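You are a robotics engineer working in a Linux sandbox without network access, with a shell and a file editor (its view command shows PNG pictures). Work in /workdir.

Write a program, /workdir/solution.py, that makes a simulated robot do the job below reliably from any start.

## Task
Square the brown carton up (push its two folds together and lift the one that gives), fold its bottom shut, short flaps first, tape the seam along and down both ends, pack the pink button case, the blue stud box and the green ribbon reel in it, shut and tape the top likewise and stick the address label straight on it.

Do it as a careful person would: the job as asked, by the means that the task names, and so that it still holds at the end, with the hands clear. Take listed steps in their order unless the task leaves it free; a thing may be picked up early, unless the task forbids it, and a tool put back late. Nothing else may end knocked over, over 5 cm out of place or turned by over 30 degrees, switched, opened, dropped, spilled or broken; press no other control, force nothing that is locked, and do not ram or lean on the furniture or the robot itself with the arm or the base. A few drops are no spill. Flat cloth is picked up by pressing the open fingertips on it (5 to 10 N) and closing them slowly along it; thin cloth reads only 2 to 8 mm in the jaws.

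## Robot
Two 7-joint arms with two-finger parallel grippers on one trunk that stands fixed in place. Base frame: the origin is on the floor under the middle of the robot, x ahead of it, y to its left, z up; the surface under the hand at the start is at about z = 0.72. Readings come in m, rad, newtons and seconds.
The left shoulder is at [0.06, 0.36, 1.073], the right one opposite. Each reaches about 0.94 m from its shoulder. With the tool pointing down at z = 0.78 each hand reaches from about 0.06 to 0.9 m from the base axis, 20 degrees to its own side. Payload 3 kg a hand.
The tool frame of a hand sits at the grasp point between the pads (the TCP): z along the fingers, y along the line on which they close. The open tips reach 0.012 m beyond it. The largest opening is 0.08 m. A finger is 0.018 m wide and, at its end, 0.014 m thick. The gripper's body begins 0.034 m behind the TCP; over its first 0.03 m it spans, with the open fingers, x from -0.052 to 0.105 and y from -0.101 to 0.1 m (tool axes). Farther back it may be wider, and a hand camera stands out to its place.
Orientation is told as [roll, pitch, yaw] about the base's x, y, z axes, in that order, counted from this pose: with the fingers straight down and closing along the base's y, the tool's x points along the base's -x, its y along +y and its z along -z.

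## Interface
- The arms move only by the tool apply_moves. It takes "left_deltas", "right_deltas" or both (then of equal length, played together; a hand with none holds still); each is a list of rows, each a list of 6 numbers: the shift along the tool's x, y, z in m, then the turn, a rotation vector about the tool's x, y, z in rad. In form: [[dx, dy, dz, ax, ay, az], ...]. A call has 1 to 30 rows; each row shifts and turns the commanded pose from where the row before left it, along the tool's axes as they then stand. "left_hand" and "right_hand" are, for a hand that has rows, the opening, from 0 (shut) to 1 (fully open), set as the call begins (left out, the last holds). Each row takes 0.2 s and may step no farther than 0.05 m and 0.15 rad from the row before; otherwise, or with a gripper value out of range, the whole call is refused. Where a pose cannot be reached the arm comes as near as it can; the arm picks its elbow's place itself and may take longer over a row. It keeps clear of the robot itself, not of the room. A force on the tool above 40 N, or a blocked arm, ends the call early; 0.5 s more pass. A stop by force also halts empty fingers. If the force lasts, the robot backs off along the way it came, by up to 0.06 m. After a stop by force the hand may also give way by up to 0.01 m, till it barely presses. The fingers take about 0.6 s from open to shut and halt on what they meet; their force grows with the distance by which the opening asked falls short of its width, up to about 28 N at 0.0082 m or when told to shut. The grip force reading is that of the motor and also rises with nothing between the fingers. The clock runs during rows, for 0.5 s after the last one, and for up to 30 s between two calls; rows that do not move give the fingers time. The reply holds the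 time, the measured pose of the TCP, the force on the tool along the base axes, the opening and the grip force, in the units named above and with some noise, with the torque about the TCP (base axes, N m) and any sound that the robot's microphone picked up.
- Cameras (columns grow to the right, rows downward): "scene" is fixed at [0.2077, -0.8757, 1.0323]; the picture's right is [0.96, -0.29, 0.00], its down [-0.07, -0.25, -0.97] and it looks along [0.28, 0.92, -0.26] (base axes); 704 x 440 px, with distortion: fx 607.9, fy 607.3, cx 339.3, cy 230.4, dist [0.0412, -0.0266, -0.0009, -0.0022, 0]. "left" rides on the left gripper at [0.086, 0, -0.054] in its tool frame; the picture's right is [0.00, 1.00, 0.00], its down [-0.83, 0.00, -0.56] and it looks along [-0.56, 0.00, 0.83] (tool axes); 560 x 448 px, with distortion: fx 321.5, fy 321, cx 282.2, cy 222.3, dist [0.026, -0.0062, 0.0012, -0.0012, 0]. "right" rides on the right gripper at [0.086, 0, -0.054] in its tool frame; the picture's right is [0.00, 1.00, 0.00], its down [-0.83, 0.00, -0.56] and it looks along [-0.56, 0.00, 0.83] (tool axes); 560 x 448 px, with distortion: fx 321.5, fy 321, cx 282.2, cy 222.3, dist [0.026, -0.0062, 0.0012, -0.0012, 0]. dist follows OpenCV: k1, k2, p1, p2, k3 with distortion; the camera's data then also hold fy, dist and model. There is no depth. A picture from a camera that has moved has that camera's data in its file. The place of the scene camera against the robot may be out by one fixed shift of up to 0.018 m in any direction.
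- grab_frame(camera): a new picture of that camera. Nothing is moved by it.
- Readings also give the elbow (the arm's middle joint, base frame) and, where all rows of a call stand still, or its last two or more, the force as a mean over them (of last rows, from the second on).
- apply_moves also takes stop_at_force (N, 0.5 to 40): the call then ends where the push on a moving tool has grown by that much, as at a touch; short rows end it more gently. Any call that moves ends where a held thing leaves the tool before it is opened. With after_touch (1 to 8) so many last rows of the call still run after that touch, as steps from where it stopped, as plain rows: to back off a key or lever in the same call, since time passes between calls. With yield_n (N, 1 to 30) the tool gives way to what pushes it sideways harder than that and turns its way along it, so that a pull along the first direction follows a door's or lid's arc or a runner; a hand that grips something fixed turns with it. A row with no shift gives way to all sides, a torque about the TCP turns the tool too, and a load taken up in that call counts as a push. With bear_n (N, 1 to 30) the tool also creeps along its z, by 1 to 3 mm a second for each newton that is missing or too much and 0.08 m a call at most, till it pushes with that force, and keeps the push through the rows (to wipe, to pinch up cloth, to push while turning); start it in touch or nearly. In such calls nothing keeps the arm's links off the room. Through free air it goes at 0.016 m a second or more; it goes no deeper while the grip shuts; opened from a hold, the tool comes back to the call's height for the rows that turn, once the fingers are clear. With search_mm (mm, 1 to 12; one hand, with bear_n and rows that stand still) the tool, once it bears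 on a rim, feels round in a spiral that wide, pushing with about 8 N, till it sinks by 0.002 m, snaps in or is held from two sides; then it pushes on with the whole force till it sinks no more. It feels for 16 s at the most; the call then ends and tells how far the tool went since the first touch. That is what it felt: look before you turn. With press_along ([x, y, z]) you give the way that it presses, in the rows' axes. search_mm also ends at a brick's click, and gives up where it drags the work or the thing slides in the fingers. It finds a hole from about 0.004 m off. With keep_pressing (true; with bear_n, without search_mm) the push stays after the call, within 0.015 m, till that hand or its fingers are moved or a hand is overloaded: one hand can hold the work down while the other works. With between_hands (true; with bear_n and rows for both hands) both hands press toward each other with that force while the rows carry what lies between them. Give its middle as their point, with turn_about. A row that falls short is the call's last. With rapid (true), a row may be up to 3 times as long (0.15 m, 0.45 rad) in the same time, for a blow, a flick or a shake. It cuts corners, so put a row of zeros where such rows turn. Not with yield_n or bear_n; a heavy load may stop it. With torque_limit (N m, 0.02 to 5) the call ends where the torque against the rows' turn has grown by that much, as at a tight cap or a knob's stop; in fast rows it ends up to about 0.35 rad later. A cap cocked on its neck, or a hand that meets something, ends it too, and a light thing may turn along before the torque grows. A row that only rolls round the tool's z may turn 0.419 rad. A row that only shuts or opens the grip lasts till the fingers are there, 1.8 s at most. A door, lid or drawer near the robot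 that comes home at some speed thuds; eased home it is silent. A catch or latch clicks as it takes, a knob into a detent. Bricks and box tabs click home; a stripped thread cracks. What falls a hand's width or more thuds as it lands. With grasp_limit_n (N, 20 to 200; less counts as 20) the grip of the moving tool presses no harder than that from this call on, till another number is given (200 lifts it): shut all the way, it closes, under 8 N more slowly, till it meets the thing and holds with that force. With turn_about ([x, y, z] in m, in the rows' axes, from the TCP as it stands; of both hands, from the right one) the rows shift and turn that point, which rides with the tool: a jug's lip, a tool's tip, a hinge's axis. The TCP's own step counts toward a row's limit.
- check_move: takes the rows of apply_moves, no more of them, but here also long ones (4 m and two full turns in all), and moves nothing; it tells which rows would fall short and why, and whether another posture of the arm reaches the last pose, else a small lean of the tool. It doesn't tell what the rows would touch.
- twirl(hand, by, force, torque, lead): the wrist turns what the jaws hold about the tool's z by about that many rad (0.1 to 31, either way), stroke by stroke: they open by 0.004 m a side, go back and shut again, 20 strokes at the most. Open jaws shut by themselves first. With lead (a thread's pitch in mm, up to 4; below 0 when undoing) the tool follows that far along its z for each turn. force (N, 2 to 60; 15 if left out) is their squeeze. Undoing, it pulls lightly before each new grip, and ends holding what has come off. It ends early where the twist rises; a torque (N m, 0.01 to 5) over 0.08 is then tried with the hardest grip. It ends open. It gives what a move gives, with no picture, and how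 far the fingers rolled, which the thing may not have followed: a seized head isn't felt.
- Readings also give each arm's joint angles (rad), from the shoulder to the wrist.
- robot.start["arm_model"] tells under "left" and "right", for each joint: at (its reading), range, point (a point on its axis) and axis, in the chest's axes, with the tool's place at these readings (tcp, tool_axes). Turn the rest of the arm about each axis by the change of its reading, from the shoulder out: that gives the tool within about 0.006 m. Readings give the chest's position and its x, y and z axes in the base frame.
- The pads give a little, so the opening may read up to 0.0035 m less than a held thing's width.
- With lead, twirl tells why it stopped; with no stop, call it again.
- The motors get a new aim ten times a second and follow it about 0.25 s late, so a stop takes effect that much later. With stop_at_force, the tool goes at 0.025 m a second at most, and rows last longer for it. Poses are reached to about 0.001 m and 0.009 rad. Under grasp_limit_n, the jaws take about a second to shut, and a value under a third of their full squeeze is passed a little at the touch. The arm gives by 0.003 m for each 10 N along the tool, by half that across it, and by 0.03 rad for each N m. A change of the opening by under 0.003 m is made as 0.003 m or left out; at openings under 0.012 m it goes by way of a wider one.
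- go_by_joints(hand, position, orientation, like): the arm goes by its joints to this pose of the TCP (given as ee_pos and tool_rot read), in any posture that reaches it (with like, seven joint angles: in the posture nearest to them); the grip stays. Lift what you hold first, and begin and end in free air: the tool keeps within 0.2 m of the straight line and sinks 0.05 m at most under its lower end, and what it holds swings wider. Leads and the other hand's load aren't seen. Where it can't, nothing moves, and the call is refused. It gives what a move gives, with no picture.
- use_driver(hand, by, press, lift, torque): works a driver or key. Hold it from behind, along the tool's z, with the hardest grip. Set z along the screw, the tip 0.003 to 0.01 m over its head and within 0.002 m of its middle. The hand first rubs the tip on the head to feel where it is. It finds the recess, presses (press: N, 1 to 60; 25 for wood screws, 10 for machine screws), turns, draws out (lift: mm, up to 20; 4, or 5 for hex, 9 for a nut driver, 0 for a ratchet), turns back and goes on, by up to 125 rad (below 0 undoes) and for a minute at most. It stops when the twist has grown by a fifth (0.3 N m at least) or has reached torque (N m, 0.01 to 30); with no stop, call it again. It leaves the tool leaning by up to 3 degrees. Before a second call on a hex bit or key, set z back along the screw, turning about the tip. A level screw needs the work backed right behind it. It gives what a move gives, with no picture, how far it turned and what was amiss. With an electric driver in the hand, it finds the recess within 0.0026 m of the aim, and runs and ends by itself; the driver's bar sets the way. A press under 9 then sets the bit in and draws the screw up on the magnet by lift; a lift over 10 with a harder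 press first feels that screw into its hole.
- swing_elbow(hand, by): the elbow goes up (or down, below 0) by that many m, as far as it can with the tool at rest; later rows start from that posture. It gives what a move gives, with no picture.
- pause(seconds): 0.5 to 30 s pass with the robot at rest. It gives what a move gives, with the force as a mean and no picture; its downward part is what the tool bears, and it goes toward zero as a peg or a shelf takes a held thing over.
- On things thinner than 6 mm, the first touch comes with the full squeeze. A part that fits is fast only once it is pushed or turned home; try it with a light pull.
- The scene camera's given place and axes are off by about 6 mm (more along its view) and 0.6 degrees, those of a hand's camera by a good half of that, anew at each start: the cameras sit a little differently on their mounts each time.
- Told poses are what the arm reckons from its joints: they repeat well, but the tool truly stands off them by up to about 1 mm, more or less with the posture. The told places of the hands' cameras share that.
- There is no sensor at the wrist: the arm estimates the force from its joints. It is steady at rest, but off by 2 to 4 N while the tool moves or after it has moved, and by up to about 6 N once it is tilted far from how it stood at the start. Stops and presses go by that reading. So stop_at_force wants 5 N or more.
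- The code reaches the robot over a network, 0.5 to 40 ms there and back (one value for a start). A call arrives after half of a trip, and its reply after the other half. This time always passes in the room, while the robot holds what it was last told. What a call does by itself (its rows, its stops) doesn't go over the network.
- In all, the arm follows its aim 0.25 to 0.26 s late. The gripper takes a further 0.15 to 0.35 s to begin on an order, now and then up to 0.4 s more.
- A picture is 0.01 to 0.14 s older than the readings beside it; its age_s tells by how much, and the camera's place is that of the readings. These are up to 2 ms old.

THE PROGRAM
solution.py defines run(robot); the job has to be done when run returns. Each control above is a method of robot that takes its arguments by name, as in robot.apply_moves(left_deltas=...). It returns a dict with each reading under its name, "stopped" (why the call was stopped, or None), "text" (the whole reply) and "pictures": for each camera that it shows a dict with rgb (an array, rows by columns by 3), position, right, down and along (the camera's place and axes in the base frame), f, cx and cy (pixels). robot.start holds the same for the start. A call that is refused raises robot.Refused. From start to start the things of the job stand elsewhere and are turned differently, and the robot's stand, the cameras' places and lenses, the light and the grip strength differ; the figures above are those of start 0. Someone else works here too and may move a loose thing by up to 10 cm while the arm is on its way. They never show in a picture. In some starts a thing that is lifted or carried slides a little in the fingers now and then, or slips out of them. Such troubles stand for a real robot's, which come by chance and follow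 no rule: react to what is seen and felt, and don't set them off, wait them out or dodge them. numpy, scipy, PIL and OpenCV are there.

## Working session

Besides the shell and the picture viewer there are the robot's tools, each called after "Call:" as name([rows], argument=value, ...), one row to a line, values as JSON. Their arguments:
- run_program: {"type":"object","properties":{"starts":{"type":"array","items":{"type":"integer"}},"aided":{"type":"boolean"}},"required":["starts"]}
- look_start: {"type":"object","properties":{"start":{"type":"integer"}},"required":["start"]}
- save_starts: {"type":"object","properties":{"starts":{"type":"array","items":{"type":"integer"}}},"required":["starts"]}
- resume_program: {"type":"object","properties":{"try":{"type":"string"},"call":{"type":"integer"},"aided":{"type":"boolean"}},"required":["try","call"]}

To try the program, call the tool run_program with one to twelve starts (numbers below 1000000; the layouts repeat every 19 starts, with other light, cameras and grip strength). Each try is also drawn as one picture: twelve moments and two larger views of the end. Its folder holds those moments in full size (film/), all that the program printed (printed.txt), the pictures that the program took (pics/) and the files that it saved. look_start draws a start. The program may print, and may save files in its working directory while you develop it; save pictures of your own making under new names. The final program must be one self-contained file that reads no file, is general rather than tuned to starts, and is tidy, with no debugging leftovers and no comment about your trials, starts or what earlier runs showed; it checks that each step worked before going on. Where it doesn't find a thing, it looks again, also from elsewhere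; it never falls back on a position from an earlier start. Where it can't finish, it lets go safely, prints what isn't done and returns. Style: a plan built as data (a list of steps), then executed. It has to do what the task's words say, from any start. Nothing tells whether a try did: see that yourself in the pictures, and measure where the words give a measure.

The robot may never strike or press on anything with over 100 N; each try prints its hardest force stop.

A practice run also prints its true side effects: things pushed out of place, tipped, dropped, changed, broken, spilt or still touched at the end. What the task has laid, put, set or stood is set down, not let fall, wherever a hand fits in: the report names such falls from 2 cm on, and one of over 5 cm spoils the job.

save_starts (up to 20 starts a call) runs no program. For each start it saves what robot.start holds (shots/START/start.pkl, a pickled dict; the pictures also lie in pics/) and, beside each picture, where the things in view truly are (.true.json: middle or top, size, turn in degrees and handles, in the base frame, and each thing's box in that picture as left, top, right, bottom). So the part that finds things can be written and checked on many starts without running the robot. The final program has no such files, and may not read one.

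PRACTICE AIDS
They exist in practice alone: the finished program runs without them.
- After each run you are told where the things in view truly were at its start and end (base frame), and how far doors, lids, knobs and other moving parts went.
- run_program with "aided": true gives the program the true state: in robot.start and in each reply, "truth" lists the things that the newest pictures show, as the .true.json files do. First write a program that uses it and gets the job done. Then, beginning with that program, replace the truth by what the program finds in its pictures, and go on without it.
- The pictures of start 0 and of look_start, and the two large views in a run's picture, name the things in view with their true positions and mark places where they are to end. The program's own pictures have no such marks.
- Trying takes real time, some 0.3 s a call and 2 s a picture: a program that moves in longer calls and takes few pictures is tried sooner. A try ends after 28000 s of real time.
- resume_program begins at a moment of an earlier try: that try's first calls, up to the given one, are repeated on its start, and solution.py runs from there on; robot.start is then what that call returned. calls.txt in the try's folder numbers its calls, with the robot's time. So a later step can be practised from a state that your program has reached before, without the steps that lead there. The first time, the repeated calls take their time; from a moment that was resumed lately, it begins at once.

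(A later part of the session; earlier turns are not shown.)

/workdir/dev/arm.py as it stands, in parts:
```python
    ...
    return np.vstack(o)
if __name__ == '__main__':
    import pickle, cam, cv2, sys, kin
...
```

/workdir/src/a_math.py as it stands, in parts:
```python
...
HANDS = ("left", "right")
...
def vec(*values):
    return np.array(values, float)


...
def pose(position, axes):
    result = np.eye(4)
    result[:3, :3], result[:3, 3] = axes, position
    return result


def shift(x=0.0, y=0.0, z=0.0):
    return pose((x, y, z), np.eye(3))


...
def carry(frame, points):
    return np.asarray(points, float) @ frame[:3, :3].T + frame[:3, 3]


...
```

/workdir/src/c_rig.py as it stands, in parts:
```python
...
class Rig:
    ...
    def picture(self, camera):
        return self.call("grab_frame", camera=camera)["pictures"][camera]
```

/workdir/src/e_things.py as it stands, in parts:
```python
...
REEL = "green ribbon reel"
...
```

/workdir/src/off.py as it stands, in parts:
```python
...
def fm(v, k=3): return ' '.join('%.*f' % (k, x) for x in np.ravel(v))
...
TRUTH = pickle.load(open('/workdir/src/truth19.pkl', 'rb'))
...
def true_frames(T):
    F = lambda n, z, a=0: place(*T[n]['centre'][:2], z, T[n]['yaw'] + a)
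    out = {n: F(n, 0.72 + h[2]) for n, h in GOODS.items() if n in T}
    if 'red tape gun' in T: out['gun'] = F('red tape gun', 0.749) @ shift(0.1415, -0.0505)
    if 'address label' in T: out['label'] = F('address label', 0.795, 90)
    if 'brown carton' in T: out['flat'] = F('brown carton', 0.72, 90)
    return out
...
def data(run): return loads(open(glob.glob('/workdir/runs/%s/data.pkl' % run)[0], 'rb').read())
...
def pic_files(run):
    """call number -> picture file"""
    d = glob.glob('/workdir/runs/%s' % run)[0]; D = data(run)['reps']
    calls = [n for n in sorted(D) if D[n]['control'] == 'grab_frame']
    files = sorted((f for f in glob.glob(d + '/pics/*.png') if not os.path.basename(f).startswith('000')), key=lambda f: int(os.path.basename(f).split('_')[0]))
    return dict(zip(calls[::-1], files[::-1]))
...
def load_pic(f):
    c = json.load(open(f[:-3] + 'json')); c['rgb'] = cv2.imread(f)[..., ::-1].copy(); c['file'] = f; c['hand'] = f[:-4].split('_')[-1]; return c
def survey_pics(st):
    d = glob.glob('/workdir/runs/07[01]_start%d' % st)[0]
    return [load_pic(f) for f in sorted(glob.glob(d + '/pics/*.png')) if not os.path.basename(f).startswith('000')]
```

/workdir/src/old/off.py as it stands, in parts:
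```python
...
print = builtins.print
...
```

View /tmp/m.png

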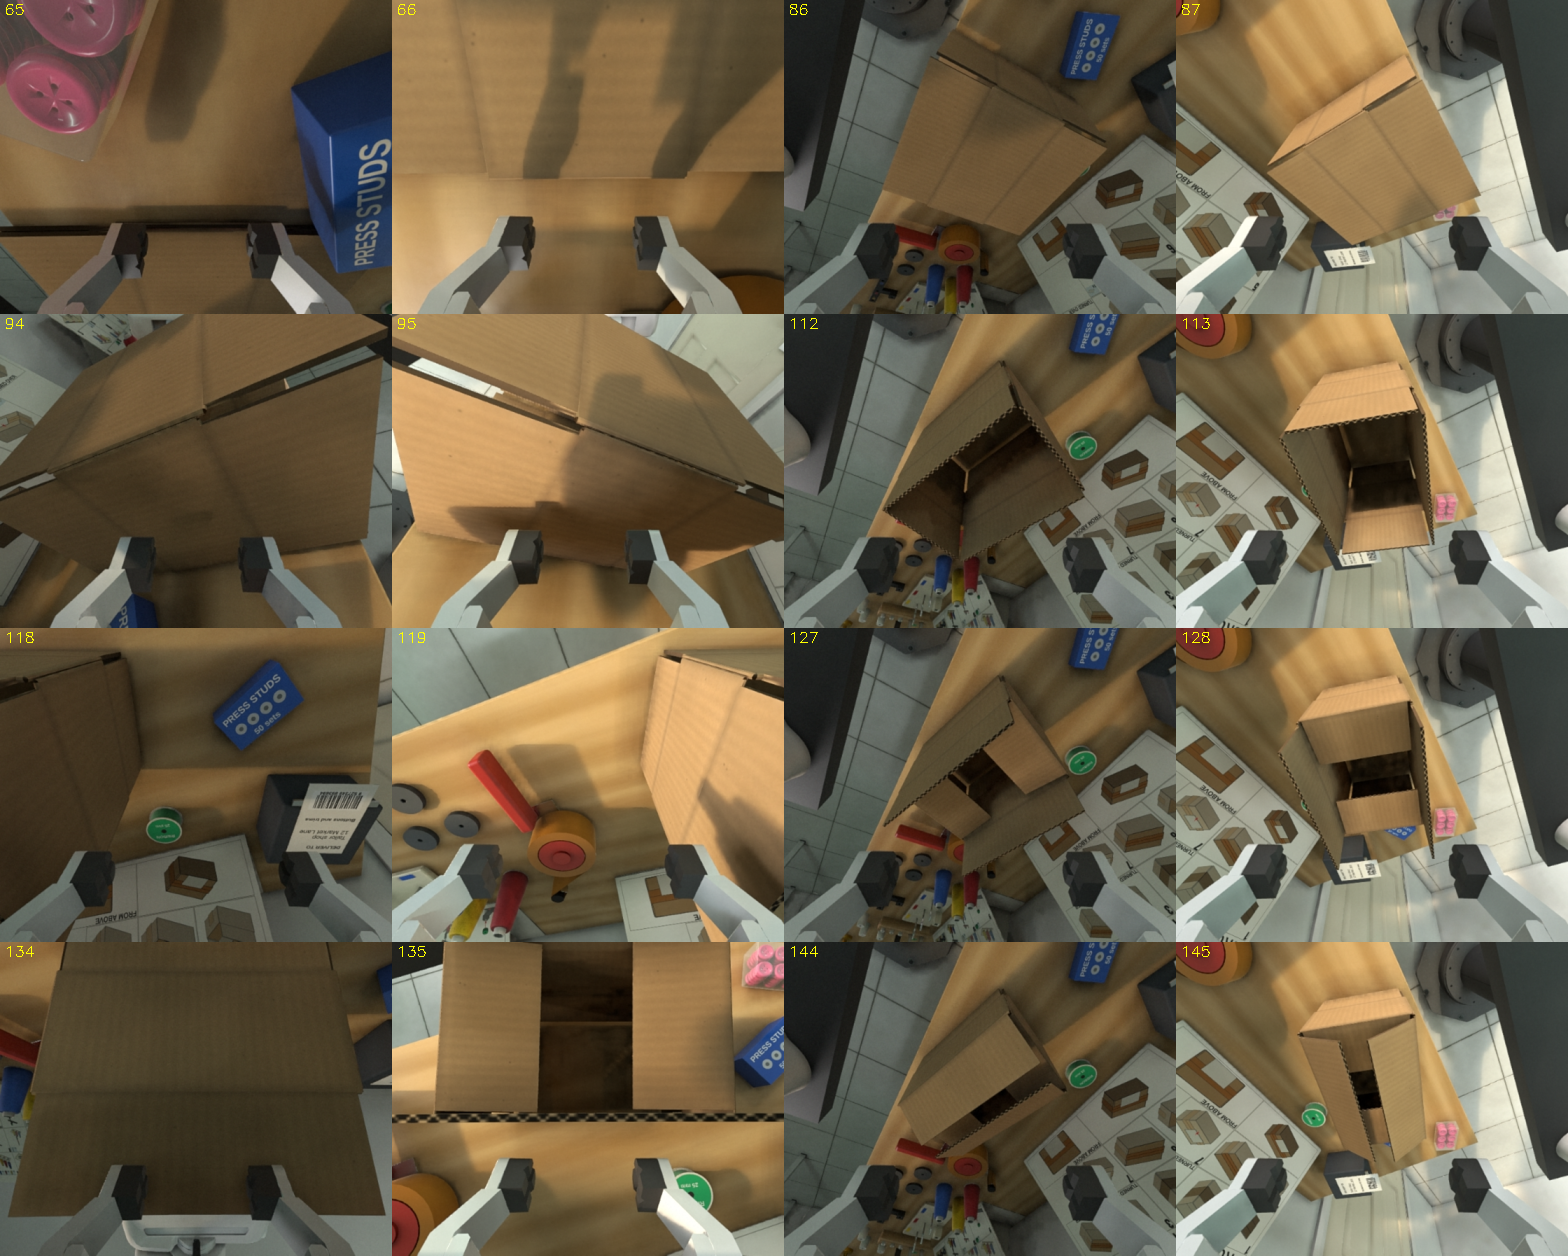

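View /tmp/m2.png

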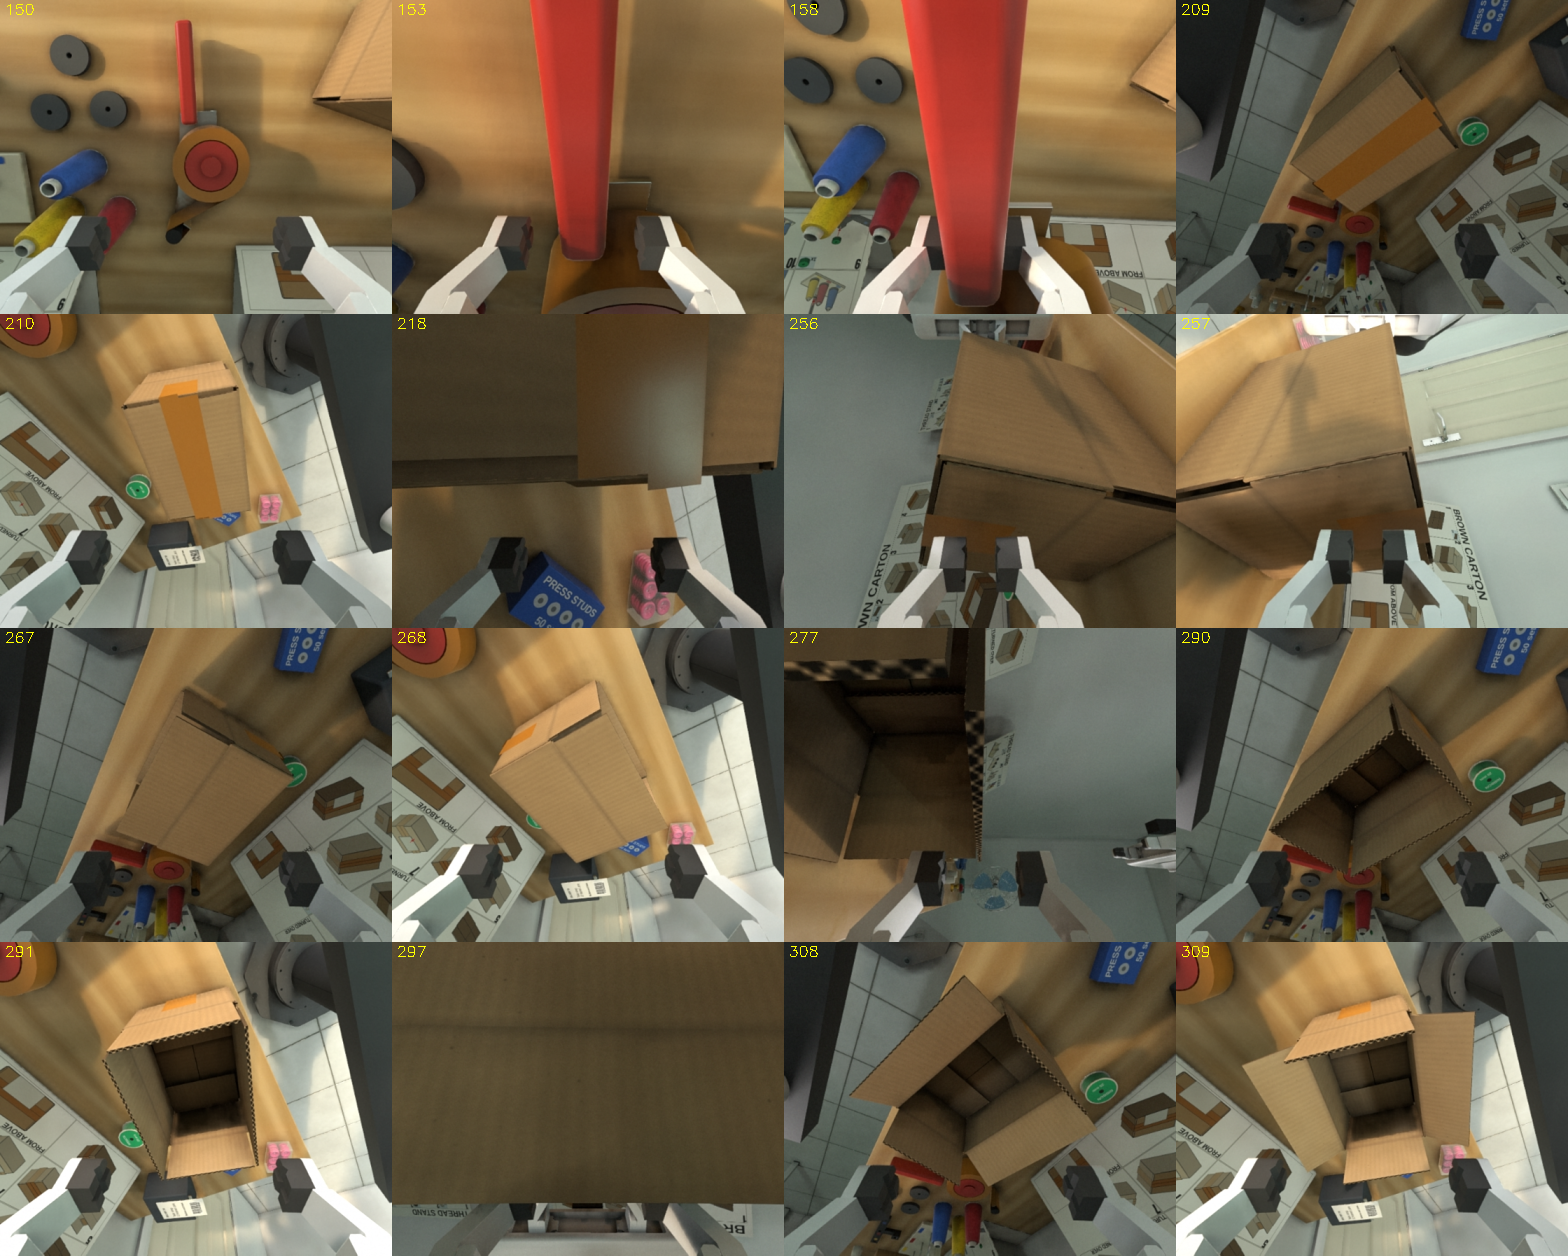

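View /tmp/m3.png

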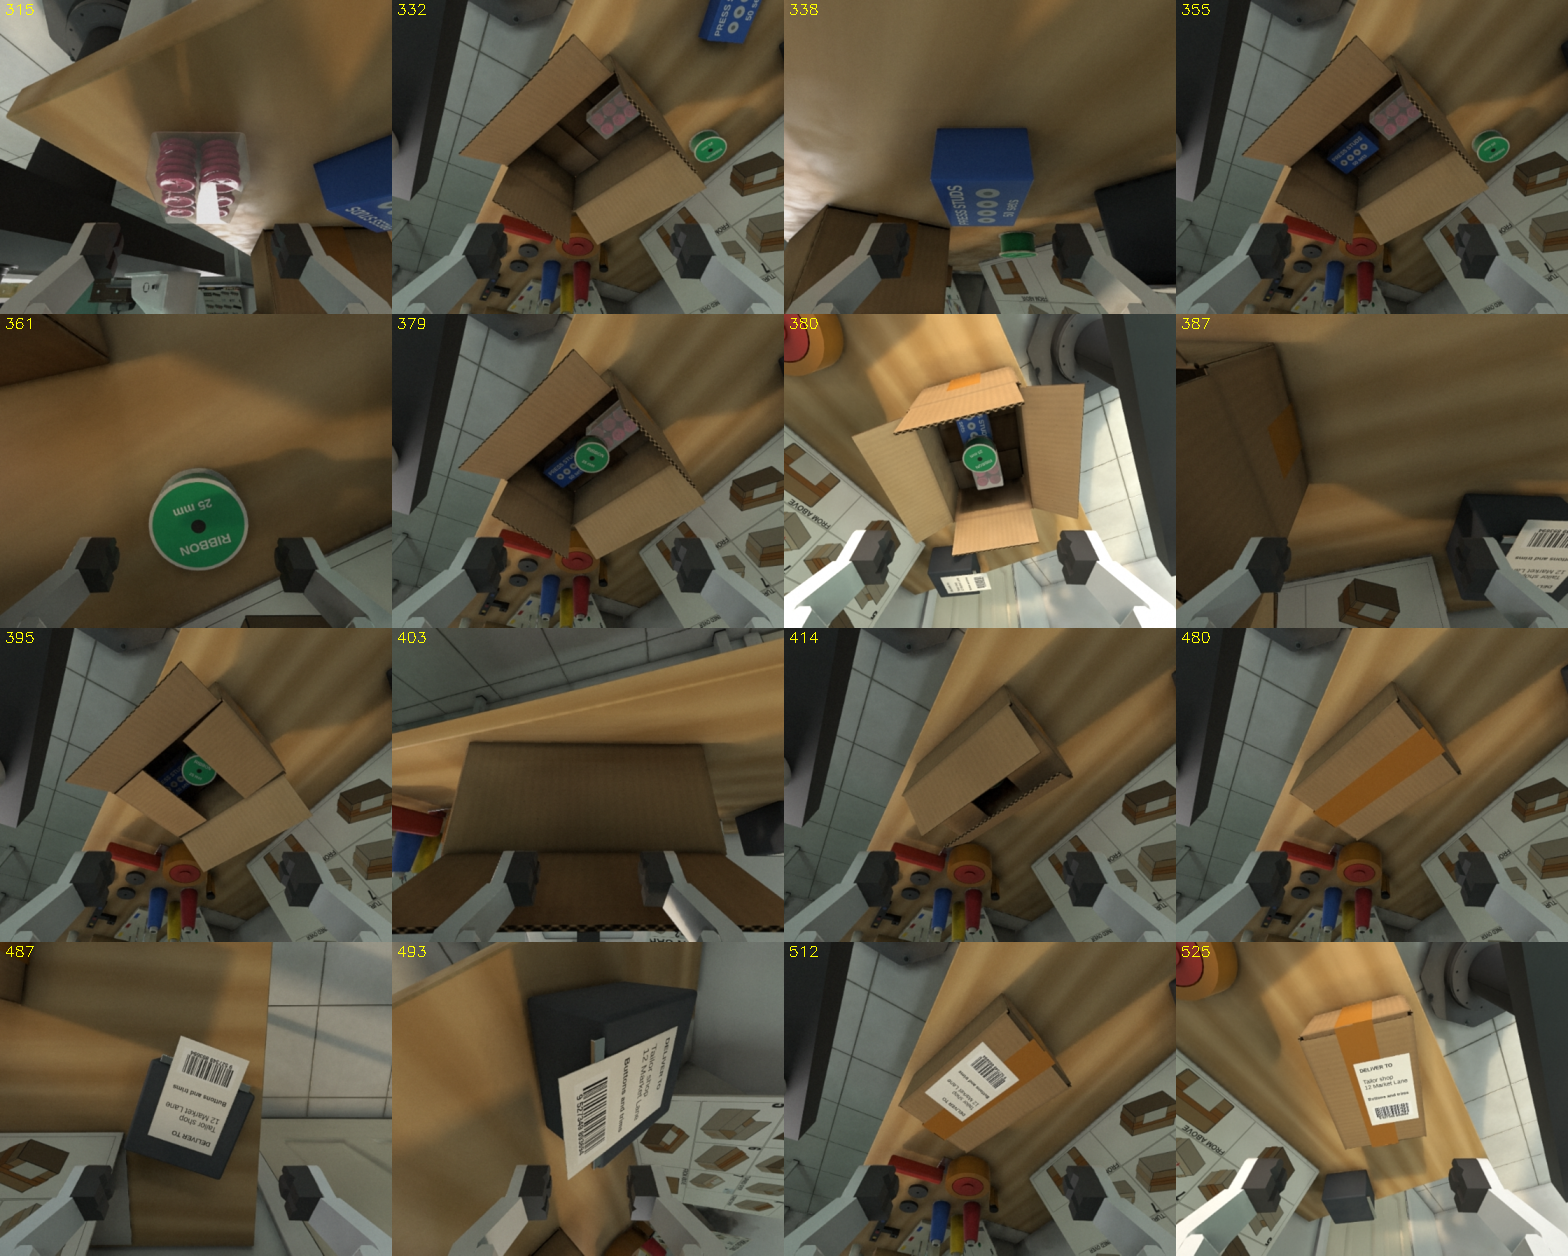

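```bash
cd /workdir; cat > /tmp/v.py <<'E'
exec(open('/workdir/src/off.py').read())
D=data('087_start1')
for n in (58,87,113):
    print('--',n)
    for k,t in D['truths'][n].items():
        if 'carton' in k: print(k[13:], {a:b for a,b in t.items() if a not in ('name','box','seen_by','boxes')})
for k,t in D['truths'][17].items():
    if 'carton' not in k: print(k, {a:b for a,b in t.items() if a not in ('name','box','seen_by','boxes')})
for k,t in D['truths'][9].items():
    if 'carton' not in k: print(k, {a:b for a,b in t.items() if a not in ('name','box','seen_by','boxes')})
P=pic_files('087_start1'); print({k:v for k,v in load_pic(P[58]).items() if k!='rgb'})
E
python3 /tmp/v.py | cut -c1-330
```

```text
-- 58
 {'centre': [0.419, -0.055, 0.722], 'size': [0.21, 0.096, 0.004], 'yaw': -87.0, 'tilt': 0, 'foot_top_z': [0.72, 0.723]}
inside {'top': [0.377, -0.058, 0.793], 'size': [0.198, 0.128], 'yaw': -87.0}
back bottom flap {'centre': [0.344, -0.2, 0.731], 'handles': [[0.318, -0.235, 0.731]], 'moves': 'turns', 'axis': [0.06, -1.0, 0.0], 'pivot': [0.379, -0.198, 0.731], 'now': 0.0, 'shut_open': [90.0, 0.0]}
left bottom flap {'centre': [0.337, -0.025, 0.728], 'handles': [[0.311, -0.049, 0.729]], 'moves': 'turns', 'axis': [0.06, -1.0, 0.03], 'pivot': [0.373, -0.023, 0.728], 'now': 0.0, 'shut_open': [90.0, 0.0]}
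left wall {'centre': [0.417, -0.02, 0.728], 'moves': 'turns', 'axis': [-1.0, -0.06, 0.0], 'pivot': [0.421, -0.09, 0.729], 'now': 2.0, 'shut_open': [90.0, 0.0]}
back wall {'centre': [0.427, -0.195, 0.731], 'moves': 'turns', 'axis': [-1.0, -0.06, 0.0], 'pivot': [0.433, -0.3, 0.729], 'now': 178.0, 'shut_open': [90.0, 0.0]}
front bottom flap {'centre': [0.335, -0.06, 0.722], 'handles': [[0.306, -0.028, 0.722]], 'moves': 'turns', 'axis': [-0.06, 1.0, 0.0], 'pivot': [0.371, -0.058, 0.722], 'now': 0.1, 'shut_open': [90.0, 0.0]}
left top flap {'centre': [0.497, -0.016, 0.728], 'handles': [[0.524, -0.014, 0.728]], 'moves': 'turns', 'axis': [-0.06, 1.0, -0.03], 'pivot': [0.461, -0.018, 0.728], 'now': 0.0, 'shut_open': [90.0, 0.0]}
back top flap {'centre': [0.511, -0.19, 0.731], 'handles': [[0.538, -0.189, 0.731]], 'moves': 'turns', 'axis': [-0.06, 1.0, 0.0], 'pivot': [0.475, -0.192, 0.731], 'now': 0.0, 'shut_open': [90.0, 0.0]}
front top flap {'centre': [0.503, -0.05, 0.722], 'handles': [[0.53, -0.049, 0.722]], 'moves': 'turns', 'axis': [0.06, -1.0, 0.0], 'pivot': [0.467, -0.053, 0.722], 'now': 0.1, 'shut_open': [90.0, 0.0]}
-- 87
 {'centre': [0.42, -0.076, 0.722], 'size': [0.21, 0.096, 0.004], 'yaw': -87.0, 'tilt': 0, 'foot_top_z': [0.72, 0.723]}
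inside {'top': [0.378, -0.078, 0.793], 'size': [0.198, 0.128], 'yaw': -87.0}
back bottom flap {'centre': [0.336, -0.086, 0.865], 'handles': [[0.311, -0.121, 0.865]], 'moves': 'turns', 'axis': [0.05, -1.0, 0.0], 'pivot': [0.372, -0.084, 0.865], 'now': 0.0, 'shut_open': [90.0, 0.0]}
back wall {'centre': [0.42, -0.082, 0.865], 'moves': 'turns', 'axis': [-1.0, -0.05, 0.0], 'pivot': [0.425, -0.187, 0.863], 'now': 92.7, 'shut_open': [90.0, 0.0]}
back top flap {'centre': [0.504, -0.078, 0.865], 'handles': [[0.531, -0.077, 0.865]], 'moves': 'turns', 'axis': [-0.05, 1.0, 0.0], 'pivot': [0.468, -0.08, 0.865], 'now': 0.0, 'shut_open': [90.0, 0.0]}
right bottom flap {'centre': [0.345, -0.189, 0.793], 'handles': [[0.318, -0.19, 0.771]], 'moves': 'turns', 'axis': [0.0, 0.05, -1.0], 'pivot': [0.381, -0.188, 0.793], 'now': 0.0, 'shut_open': [90.0, 0.0]}
left bottom flap {'centre': [0.335, 0.024, 0.794], 'handles': [[0.308, 0.022, 0.816]], 'moves': 'turns', 'axis': [0.0, -0.05, 1.0], 'pivot': [0.371, 0.026, 0.794], 'now': 0.0, 'shut_open': [90.0, 0.0]}
left wall {'centre': [0.415, 0.028, 0.794], 'moves': 'turns', 'axis': [-1.0, -0.05, 0.0], 'pivot': [0.415, 0.023, 0.864], 'now': 87.3, 'shut_open': [90.0, 0.0]}
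right wall {'centre': [0.425, -0.186, 0.794], 'moves': 'turns', 'axis': [-1.0, -0.05, 0.0], 'pivot': [0.425, -0.181, 0.723], 'now': 87.3, 'shut_open': [90.0, 0.0]}
left top flap {'centre': [0.495, 0.032, 0.794], 'handles': [[0.522, 0.033, 0.794]], 'moves': 'turns', 'axis': [0.0, 0.05, -1.0], 'pivot': [0.459, 0.03, 0.794], 'now': 0.0, 'shut_open': [90.0, 0.0]}
right top flap {'centre': [0.505, -0.182, 0.793], 'handles': [[0.532, -0.181, 0.793]], 'moves': 'turns', 'axis': [0.0, -0.05, 1.0], 'pivot': [0.469, -0.184, 0.793], 'now': -0.0, 'shut_open': [90.0, 0.0]}
front bottom flap {'centre': [0.336, -0.08, 0.722], 'handles': [[0.307, -0.047, 0.722]], 'moves': 'turns', 'axis': [-0.05, 1.0, 0.0], 'pivot': [0.372, -0.078, 0.722], 'now': 0.1, 'shut_open': [90.0, 0.0]}
-- 113
 {'centre': [0.351, -0.113, 0.839], 'size': [0.21, 0.096, 0.004], 'yaw': -109.0, 'tilt': 90, 'foot_top_z': [0.791, 0.887]}
inside {'top': [0.419, -0.136, 0.881], 'size': [0.198, 0.128], 'yaw': -109.0}
right bottom flap {'centre': [0.384, -0.237, 0.919], 'handles': [[0.364, -0.229, 0.946]], 'moves': 'turns', 'axis': [-0.94, 0.34, 0.0], 'pivot': [0.384, -0.238, 0.883], 'now': 1.5, 'shut_open': [90.0, 0.0]}
front bottom flap {'centre': [0.351, -0.113, 0.923], 'handles': [[0.362, -0.081, 0.95]], 'moves': 'turns', 'axis': [0.32, 0.95, 0.0], 'pivot': [0.351, -0.113, 0.887], 'now': 0.1, 'shut_open': [90.0, 0.0]}
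left bottom flap {'centre': [0.453, -0.037, 0.919], 'handles': [[0.474, -0.045, 0.946]], 'moves': 'turns', 'axis': [0.94, -0.34, 0.0], 'pivot': [0.453, -0.036, 0.883], 'now': 1.5, 'shut_open': [90.0, 0.0]}
back bottom flap {'centre': [0.486, -0.162, 0.923], 'handles': [[0.475, -0.194, 0.95]], 'moves': 'turns', 'axis': [-0.32, -0.95, 0.0], 'pivot': [0.486, -0.162, 0.887], 'now': 0.0, 'shut_open': [90.0, 0.0]}
right wall {'centre': [0.384, -0.238, 0.839], 'moves': 'turns', 'axis': [0.0, 0.0, 1.0], 'pivot': [0.319, -0.213, 0.839], 'now': 88.8, 'shut_open': [90.0, 0.0]}
left wall {'centre': [0.453, -0.036, 0.839], 'moves': 'turns', 'axis': [0.0, 0.0, 1.0], 'pivot': [0.519, -0.062, 0.839], 'now': 88.8, 'shut_open': [90.0, 0.0]}
back wall {'centre': [0.486, -0.162, 0.839], 'moves': 'turns', 'axis': [0.0, 0.0, 1.0], 'pivot': [0.45, -0.261, 0.839], 'now': 91.2, 'shut_open': [90.0, 0.0]}
right top flap {'centre': [0.384, -0.238, 0.759], 'handles': [[0.384, -0.238, 0.732]], 'moves': 'turns', 'axis': [0.94, -0.34, 0.0], 'pivot': [0.384, -0.238, 0.795], 'now': -0.0, 'shut_open': [90.0, 0.0]}
front top flap {'centre': [0.352, -0.113, 0.755], 'handles': [[0.352, -0.113, 0.728]], 'moves': 'turns', 'axis': [-0.32, -0.95, 0.0], 'pivot': [0.351, -0.113, 0.791], 'now': 1.1, 'shut_open': [90.0, 0.0]}
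left top flap {'centre': [0.453, -0.036, 0.759], 'handles': [[0.453, -0.036, 0.732]], 'moves': 'turns', 'axis': [-0.94, 0.34, 0.0], 'pivot': [0.453, -0.036, 0.795], 'now': 0.0, 'shut_open': [90.0, 0.0]}
pink button case {'centre': [0.371, 0.165, 0.735], 'size': [0.08, 0.052, 0.03], 'yaw': 65.0, 'tilt': 0, 'foot_top_z': [0.72, 0.75]}
blue stud box {'centre': [0.483, 0.107, 0.736], 'size': [0.085, 0.05, 0.032], 'yaw': 115.0, 'tilt': 0, 'foot_top_z': [0.72, 0.752]}
green ribbon reel {'centre': [0.608, -0.098, 0.734], 'size': [0.056, 0.056, 0.028], 'yaw': -102.0, 'tilt': 0, 'foot_top_z': [0.72, 0.748]}
address label {'centre': [0.631, 0.156, 0.795], 'size': [0.076, 0.114, 0.0], 'yaw': -110.0, 'tilt': 0, 'foot_top_z': [0.794, 0.796]}
red tape gun {'centre': [0.504, -0.43, 0.749], 'size': [0.307, 0.125, 0.058], 'yaw': 3.0, 'tilt': 0, 'foot_top_z': [0.72, 0.778], 'handles': [[0.411, -0.452, 0.749]]}
blue thread cone {'centre': [0.552, -0.61, 0.774], 'size': [0.054, 0.054, 0.108], 'yaw': -90.0, 'tilt': 0, 'foot_top_z': [0.72, 0.828]}
rubber pad {'centre': [0.467, -0.66, 0.724], 'size': [0.054, 0.054, 0.009], 'yaw': -90.0, 'tilt': 0, 'foot_top_z': [0.72, 0.729]}
red thread cone {'centre': [0.632, -0.568, 0.774], 'size': [0.054, 0.054, 0.108], 'yaw': -90.0, 'tilt': 0, 'foot_top_z': [0.72, 0.828]}
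yellow thread cone {'centre': [0.632, -0.653, 0.774], 'size': [0.054, 0.054, 0.108], 'yaw': -90.0, 'tilt': 0, 'foot_top_z': [0.72, 0.828]}
pink button case {'centre': [0.371, 0.165, 0.735], 'size': [0.08, 0.052, 0.03], 'yaw': 65.0, 'tilt': 0, 'foot_top_z': [0.72, 0.75]}
blue stud box {'centre': [0.483, 0.107, 0.736], 'size': [0.085, 0.05, 0.032], 'yaw': 115.0, 'tilt': 0, 'foot_top_z': [0.72, 0.752]}
green ribbon reel {'centre': [0.608, -0.098, 0.734], 'size': [0.056, 0.056, 0.028], 'yaw': -102.0, 'tilt': 0, 'foot_top_z': [0.72, 0.748]}
address label {'centre': [0.631, 0.156, 0.795], 'size': [0.076, 0.114, 0.0], 'yaw': -110.0, 'tilt': 0, 'foot_top_z': [0.794, 0.796]}
label feeder {'centre': [0.656, 0.147, 0.757], 'size': [0.12, 0.118, 0.075], 'yaw': -110.0, 'tilt': 0, 'foot_top_z': [0.72, 0.795]}
red tape gun {'centre': [0.504, -0.43, 0.749], 'size': [0.307, 0.125, 0.058], 'yaw': 3.0, 'tilt': 0, 'foot_top_z': [0.72, 0.778], 'handles': [[0.411, -0.452, 0.749]]}
blue thread cone {'centre': [0.552, -0.61, 0.774], 'size': [0.054, 0.054, 0.108], 'yaw': -90.0, 'tilt': 0, 'foot_top_z': [0.72, 0.828]}
leaflet {'centre': [0.793, -0.16, 0.853], 'size': [0.42, 0.193, 0.265], 'yaw': -90.0, 'tilt': 0, 'foot_top_z': [0.72, 0.985]}
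{'position': [0.3131, 0.0649, 1.0318], 'right': [0.8658, 0.5002, 0.0029], 'down': [0.4091, -0.7116, 0.5713], 'along': [0.2879, -0.4935, -0.8208], 'f': 321.5, 'cx': 282.2, 'cy': 222.3, 'fy': 321.0, 'dist': [0.026, -0.0062, 0.0012, -0.0012, 0], 'model': 'radial', 'age_s': 0.019, 'file': '/workdir/runs/087_start1/pics/071_left.png'
```

```bash
cd /workdir; cat > /tmp/cal.py <<'E'
exec(open('/workdir/src/off.py').read())
class View:
    def __init__(self, picture, hand):
        self.hand = hand
        self.lens = vec((picture["f"], 0, picture["cx"]), (0, picture.get("fy", picture["f"]), picture["cy"]), (0, 0, 1))
        self.rgb = cv2.undistort(np.asarray(picture["rgb"], np.uint8), self.lens, vec(*picture.get("dist", [0] * 5)))
        self.frame = pose(picture["position"], vec(picture["right"], picture["down"], picture["along"]).T)
    def rays(self, pixels):
        return np.c_[pixels, np.ones(len(pixels))] @ np.linalg.inv(self.lens).T
def small_pose(v): return pose(v[:3], Rotation.from_rotvec(v[3:]).as_matrix())
def calibrate(views, verbose=0):
    sift = cv2.SIFT_create(1500, contrastThreshold=0.02); feats = []
    for v in views:
        g = cv2.cvtColor(v.rgb, cv2.COLOR_RGB2GRAY); m = np.full(g.shape, 255, np.uint8); m[270:, :170] = 0; m[270:, 390:] = 0
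        g = cv2.createCLAHE(2, (4, 4)).apply(g)
        k, d = sift.detectAndCompute(g, m); feats.append((v.rays(np.array([p.pt for p in k]) - 0.25), d))
    pairs = []
    for i, j in itertools.combinations(range(len(views)), 2):
        ms = [(a.queryIdx, a.trainIdx) for a, b in cv2.BFMatcher().knnMatch(feats[i][1], feats[j][1], 2) if a.distance < 0.8 * b.distance]
        if ms: ms = np.array(ms); pairs.append((i, j, feats[i][0][ms[:, 0]], feats[j][0][ms[:, 1]]))
    def misses(x, full=False):
        out = []; F = [v.frame @ small_pose(x[6 * HANDS.index(v.hand):][:6]) for v in views]; ok = []
        for i, j, a, b in pairs:
            a, b, base = a @ F[i][:3, :3].T, b @ F[j][:3, :3].T, F[j][:3, 3] - F[i][:3, 3]
            n = np.cross(a, b); nn = np.linalg.norm(n, axis=1); s, t = (np.cross(base, b) * n).sum(1) / nn ** 2, (np.cross(base, a) * n).sum(1) / nn ** 2
            out.append(320 * (n @ base) / nn / np.hypot(s, t)); ok.append((s > 0.15) & (t > 0.15) & (s < 0.8) & (t < 0.8))
        return (np.concatenate(out), np.concatenate(ok)) if full else np.concatenate(out)
    x = np.zeros(12); sig = np.tile([0.002] * 3 + [0.004] * 3, 2)
    for gate in (8, 3, 1.2, 0.8):
        r, ok = misses(x, 1); use = ok & (np.abs(r) < gate)
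        res = least_squares(lambda x: np.r_[misses(x)[use], x / sig * 0.7], x, loss='soft_l1', f_scale=gate / 4, x_scale=sig); x = res.x
    r = misses(x)
    cov = np.linalg.inv(res.jac.T @ res.jac) * 0.35 ** 2
    if verbose: print(use.sum(), len(r), 'rms %.2f' % r[use].std(), fm(x[[0,1,2,6,7,8]] * 1000, 1), '|', fm(np.degrees(x[[3,4,5,9,10,11]]), 2), '| sd', fm(np.sqrt(np.diag(cov))[[0,1,2,6,7,8]] * 1000, 1))
    return {h: small_pose(x[6 * k:][:6]) for k, h in enumerate(HANDS)}
if __name__ == '__main__':
  for st in range(0,19,2):
    P = survey_pics(st); V = [View(p, p['hand']) for p in P if p['hand'] != 'scene']; t = time.time()
    print(st, end=' '); calibrate(V, 1); print('  ', end=' '); calibrate([V[k] for k in (0,1,2,4,5,6)], 1)
  print(time.time()-t)
E
OMP_NUM_THREADS=1 python3 /tmp/cal.py
```

```text
0 1035 3283 rms 0.36 -1.6 1.0 -0.8 -1.9 -1.7 11.7 | -0.35 0.20 -0.28 -0.19 0.72 -0.50 | sd 0.3 0.4 0.2 0.4 0.4 0.3
   593 1657 rms 0.33 -0.5 1.9 -1.5 0.6 0.2 10.3 | -0.41 0.11 -0.27 -0.10 0.40 -0.37 | sd 0.4 0.6 0.2 0.7 0.4 0.2
2 699 3121 rms 0.38 -2.1 -5.2 2.1 -2.2 3.7 1.1 | 0.10 -0.02 0.12 0.47 0.99 -0.61 | sd 0.3 0.6 0.2 0.4 0.5 0.3
   462 1639 rms 0.35 -0.7 -5.0 2.4 4.0 6.0 -0.4 | -0.07 -0.20 0.01 0.62 0.21 -0.55 | sd 0.5 0.7 0.3 0.8 0.5 0.3
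4 708 2587 rms 0.34 -1.3 0.4 0.5 -0.1 -1.9 3.9 | -0.35 0.11 -0.24 -0.06 -0.18 0.06 | sd 0.3 0.5 0.2 0.4 0.5 0.3
   363 1265 rms 0.31 -1.5 2.2 0.3 1.3 -0.5 3.6 | -0.21 0.09 -0.26 0.03 -0.28 0.10 | sd 0.4 0.6 0.3 0.9 0.5 0.3
6 712 3075 rms 0.36 1.6 -1.1 1.9 -1.1 -2.8 1.2 | -0.01 -0.31 0.24 -0.04 0.18 -0.04 | sd 0.3 0.4 0.2 0.5 0.5 0.3
   422 1591 rms 0.36 0.9 -0.4 1.3 0.1 -0.3 0.1 | -0.04 -0.19 0.38 0.18 0.09 0.08 | sd 0.5 0.6 0.3 0.6 0.6 0.3
8 672 2706 rms 0.32 0.7 1.3 3.9 -2.3 -0.9 1.6 | -0.39 0.15 0.11 -0.06 -0.05 0.11 | sd 0.3 0.4 0.2 0.4 0.5 0.3
   354 1391 rms 0.32 0.2 2.6 3.9 -1.0 -1.0 1.0 | -0.30 0.20 0.08 -0.12 -0.19 0.16 | sd 0.5 0.8 0.4 1.1 0.9 0.6
10 799 3027 rms 0.33 1.6 2.0 0.2 2.3 2.4 -11.5 | 0.12 0.07 0.20 -0.27 -0.19 0.37 | sd 0.3 0.4 0.2 0.4 0.5 0.3
   440 1664 rms 0.30 0.6 1.1 0.7 0.1 1.7 -10.1 | 0.15 0.18 0.10 -0.28 0.09 0.27 | sd 0.5 0.6 0.3 0.6 0.6 0.3
12 764 2762 rms 0.31 -1.2 1.9 0.3 -0.0 3.3 2.4 | -0.30 0.15 -0.41 0.05 0.02 0.22 | sd 0.3 0.4 0.2 0.4 0.6 0.3
   413 1462 rms 0.30 -1.7 2.5 0.1 -0.6 3.4 2.3 | -0.27 0.20 -0.38 0.01 0.08 0.26 | sd 0.6 0.6 0.3 0.5 0.7 0.4
14 981 2975 rms 0.34 -1.3 -0.8 6.7 0.6 -0.7 -3.7 | -0.30 -0.01 0.02 -0.24 -0.06 -0.19 | sd 0.3 0.4 0.2 0.3 0.4 0.2
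   492 1467 rms 0.30 -0.8 0.3 6.1 -0.0 -0.6 -4.1 | -0.26 -0.05 0.04 -0.31 0.01 -0.12 | sd 0.5 0.6 0.2 0.5 0.5 0.3
16 669 2582 rms 0.34 -0.1 0.5 -0.7 -0.9 0.6 5.8 | 0.07 0.00 0.06 0.13 0.09 0.01 | sd 0.3 0.4 0.2 0.5 0.6 0.3
   340 1282 rms 0.33 -0.4 0.4 -0.4 -2.5 -0.2 6.5 | 0.16 0.04 0.00 0.12 0.25 0.00 | sd 0.4 0.7 0.3 1.0 0.7 0.4
18 737 3001 rms 0.34 -1.5 1.5 -2.3 -6.6 2.0 4.0 | -0.36 0.10 -0.72 -0.08 0.32 -0.36 | sd 0.3 0.5 0.2 0.4 0.4 0.3
   437 1522 rms 0.30 -1.0 2.2 -2.7 -3.6 3.6 2.5 | -0.37 0.05 -0.69 0.06 -0.06 -0.30 | sd 0.5 0.7 0.3 0.6 0.5 0.3
1.7430143356323242
```

```bash
cd /workdir; cat > /tmp/col.py <<'E'
exec(open('/workdir/src/off.py').read())
rng=np.random.default_rng(0); S={}
def samp(p,pts):
    F=pose(p['position'],vec(p['right'],p['down'],p['along']).T); q=carry(np.linalg.inv(F),pts); uv=q[:,:2]/q[:,2:]*p['f']+(p['cx'],p['cy'])
    ok=(uv[:,0]>5)&(uv[:,0]<555)&(uv[:,1]>5)&(uv[:,1]<440)&((uv[:,1]<280)|(np.abs(uv[:,0]-282)<100))&(q[:,2]>0)
    im=cv2.GaussianBlur(p['rgb'].astype(np.float32),(0,0),1); return im[uv[ok,1].astype(int),uv[ok,0].astype(int)]
def patch(F,hx,hy,z=0,n=60): return carry(F,np.c_[rng.uniform(-hx,hx,n),rng.uniform(-hy,hy,n),np.full(n,z)])
for st in range(19):
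    T=TRUTH[st]; F=true_frames(T); L=T['leaflet']['centre']
    for k,p in enumerate(survey_pics(st)):
        if k not in (0,1,4,5): continue
        R=dict(carton=patch(F['flat'],.1,.09,.008),pink=patch(F['pink button case'],.028,.017,.013),blue=patch(F['blue stud box'],.035,.02,.016),green=patch(F[REEL],.014,.014,.014),
          handle=patch(F['gun']@shift(-.23,.033),.04,.003,.015),hub=patch(F['gun']@shift(-.106,.06),.018,.018,.029),roll=patch(F['gun']@shift(-.106,.105),.008,.002,.025),label=patch(F['label'],.045,.03),feeder=patch(F['label']@shift(.03,.05),.03,.003),
          wood=patch(shift(L[0]-.43,L[1]-.42,.72),.04,.03),leaf=patch(shift(L[0]-.085,L[1],.735),.002,.2))
        R['wood']=np.r_[R['wood'],patch(shift(L[0]-.11,L[1],.72),.003,.15)]
        for n,pts in R.items(): S.setdefault(n,[]).append(samp(p,pts))
im=np.full((900,900,3),255,np.uint8); cols=dict(carton=(0,80,160),pink=(200,0,255),blue=(255,0,0),green=(0,180,0),handle=(0,0,255),hub=(0,0,130),roll=(0,140,255),label=(200,200,0),feeder=(0,0,0),wood=(0,220,220),leaf=(150,150,150))
for g in np.arange(-2,2.1,.5): cv2.line(im,(int(450+g*220),0),(int(450+g*220),900),(220,220,220)); cv2.line(im,(0,int(450+g*220)),(900,int(450+g*220)),(220,220,220))
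for n,a in S.items():
    a=np.vstack(a); l=np.log(a+8); u,v=l[:,0]-l[:,1],l[:,2]-l[:,1]
    print('%-7s'%n,'u',fm(np.percentile(u,[3,25,50,75,97]),2),' v',fm(np.percentile(v,[3,25,50,75,97]),2),' g',fm(np.percentile(a[:,1],[3,25,50,75,97]),0))
    for x,y in zip(u,v): cv2.circle(im,(int(450+x*220),int(450-y*220)),0,cols[n])
cv2.imwrite('/tmp/m.png',im)
E
python3 /tmp/col.py
```

```text
carton  u 0.09 0.13 0.15 0.18 0.24  v -0.40 -0.33 -0.29 -0.27 -0.25  g 61 76 84 94 121
pink    u 0.04 0.28 0.37 0.44 0.52  v -0.03 0.08 0.14 0.19 0.24  g 58 71 81 93 120
blue    u -0.62 -0.44 -0.29 -0.19 -0.07  v 0.05 0.26 0.40 0.54 0.64  g 53 70 87 108 144
green   u -1.21 -1.07 -0.93 -0.70 -0.43  v -0.48 -0.41 -0.37 -0.31 -0.20  g 60 96 111 131 162
handle  u 0.75 0.82 0.86 0.91 1.04  v -0.21 -0.10 -0.07 -0.04 0.01  g 33 39 44 50 56
hub     u 0.75 0.83 0.86 0.89 0.99  v -0.15 -0.11 -0.07 -0.04 0.01  g 27 35 39 44 55
roll    u 0.28 0.30 0.33 0.36 0.41  v -0.76 -0.67 -0.59 -0.57 -0.45  g 50 65 72 84 99
label   u -0.11 -0.06 -0.04 -0.02 0.02  v -0.11 -0.04 -0.01 0.00 0.04  g 84 123 143 168 197
feeder  u -0.19 -0.12 -0.09 -0.08 -0.05  v -0.03 0.02 0.06 0.08 0.11  g 33 38 43 52 140
wood    u -0.00 0.14 0.16 0.19 0.26  v -0.44 -0.37 -0.34 -0.30 -0.17  g 56 75 88 106 150
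leaf    u -0.10 -0.06 -0.04 0.00 0.15  v -0.33 -0.10 -0.06 -0.03 0.00  g 63 123 143 168 200
```

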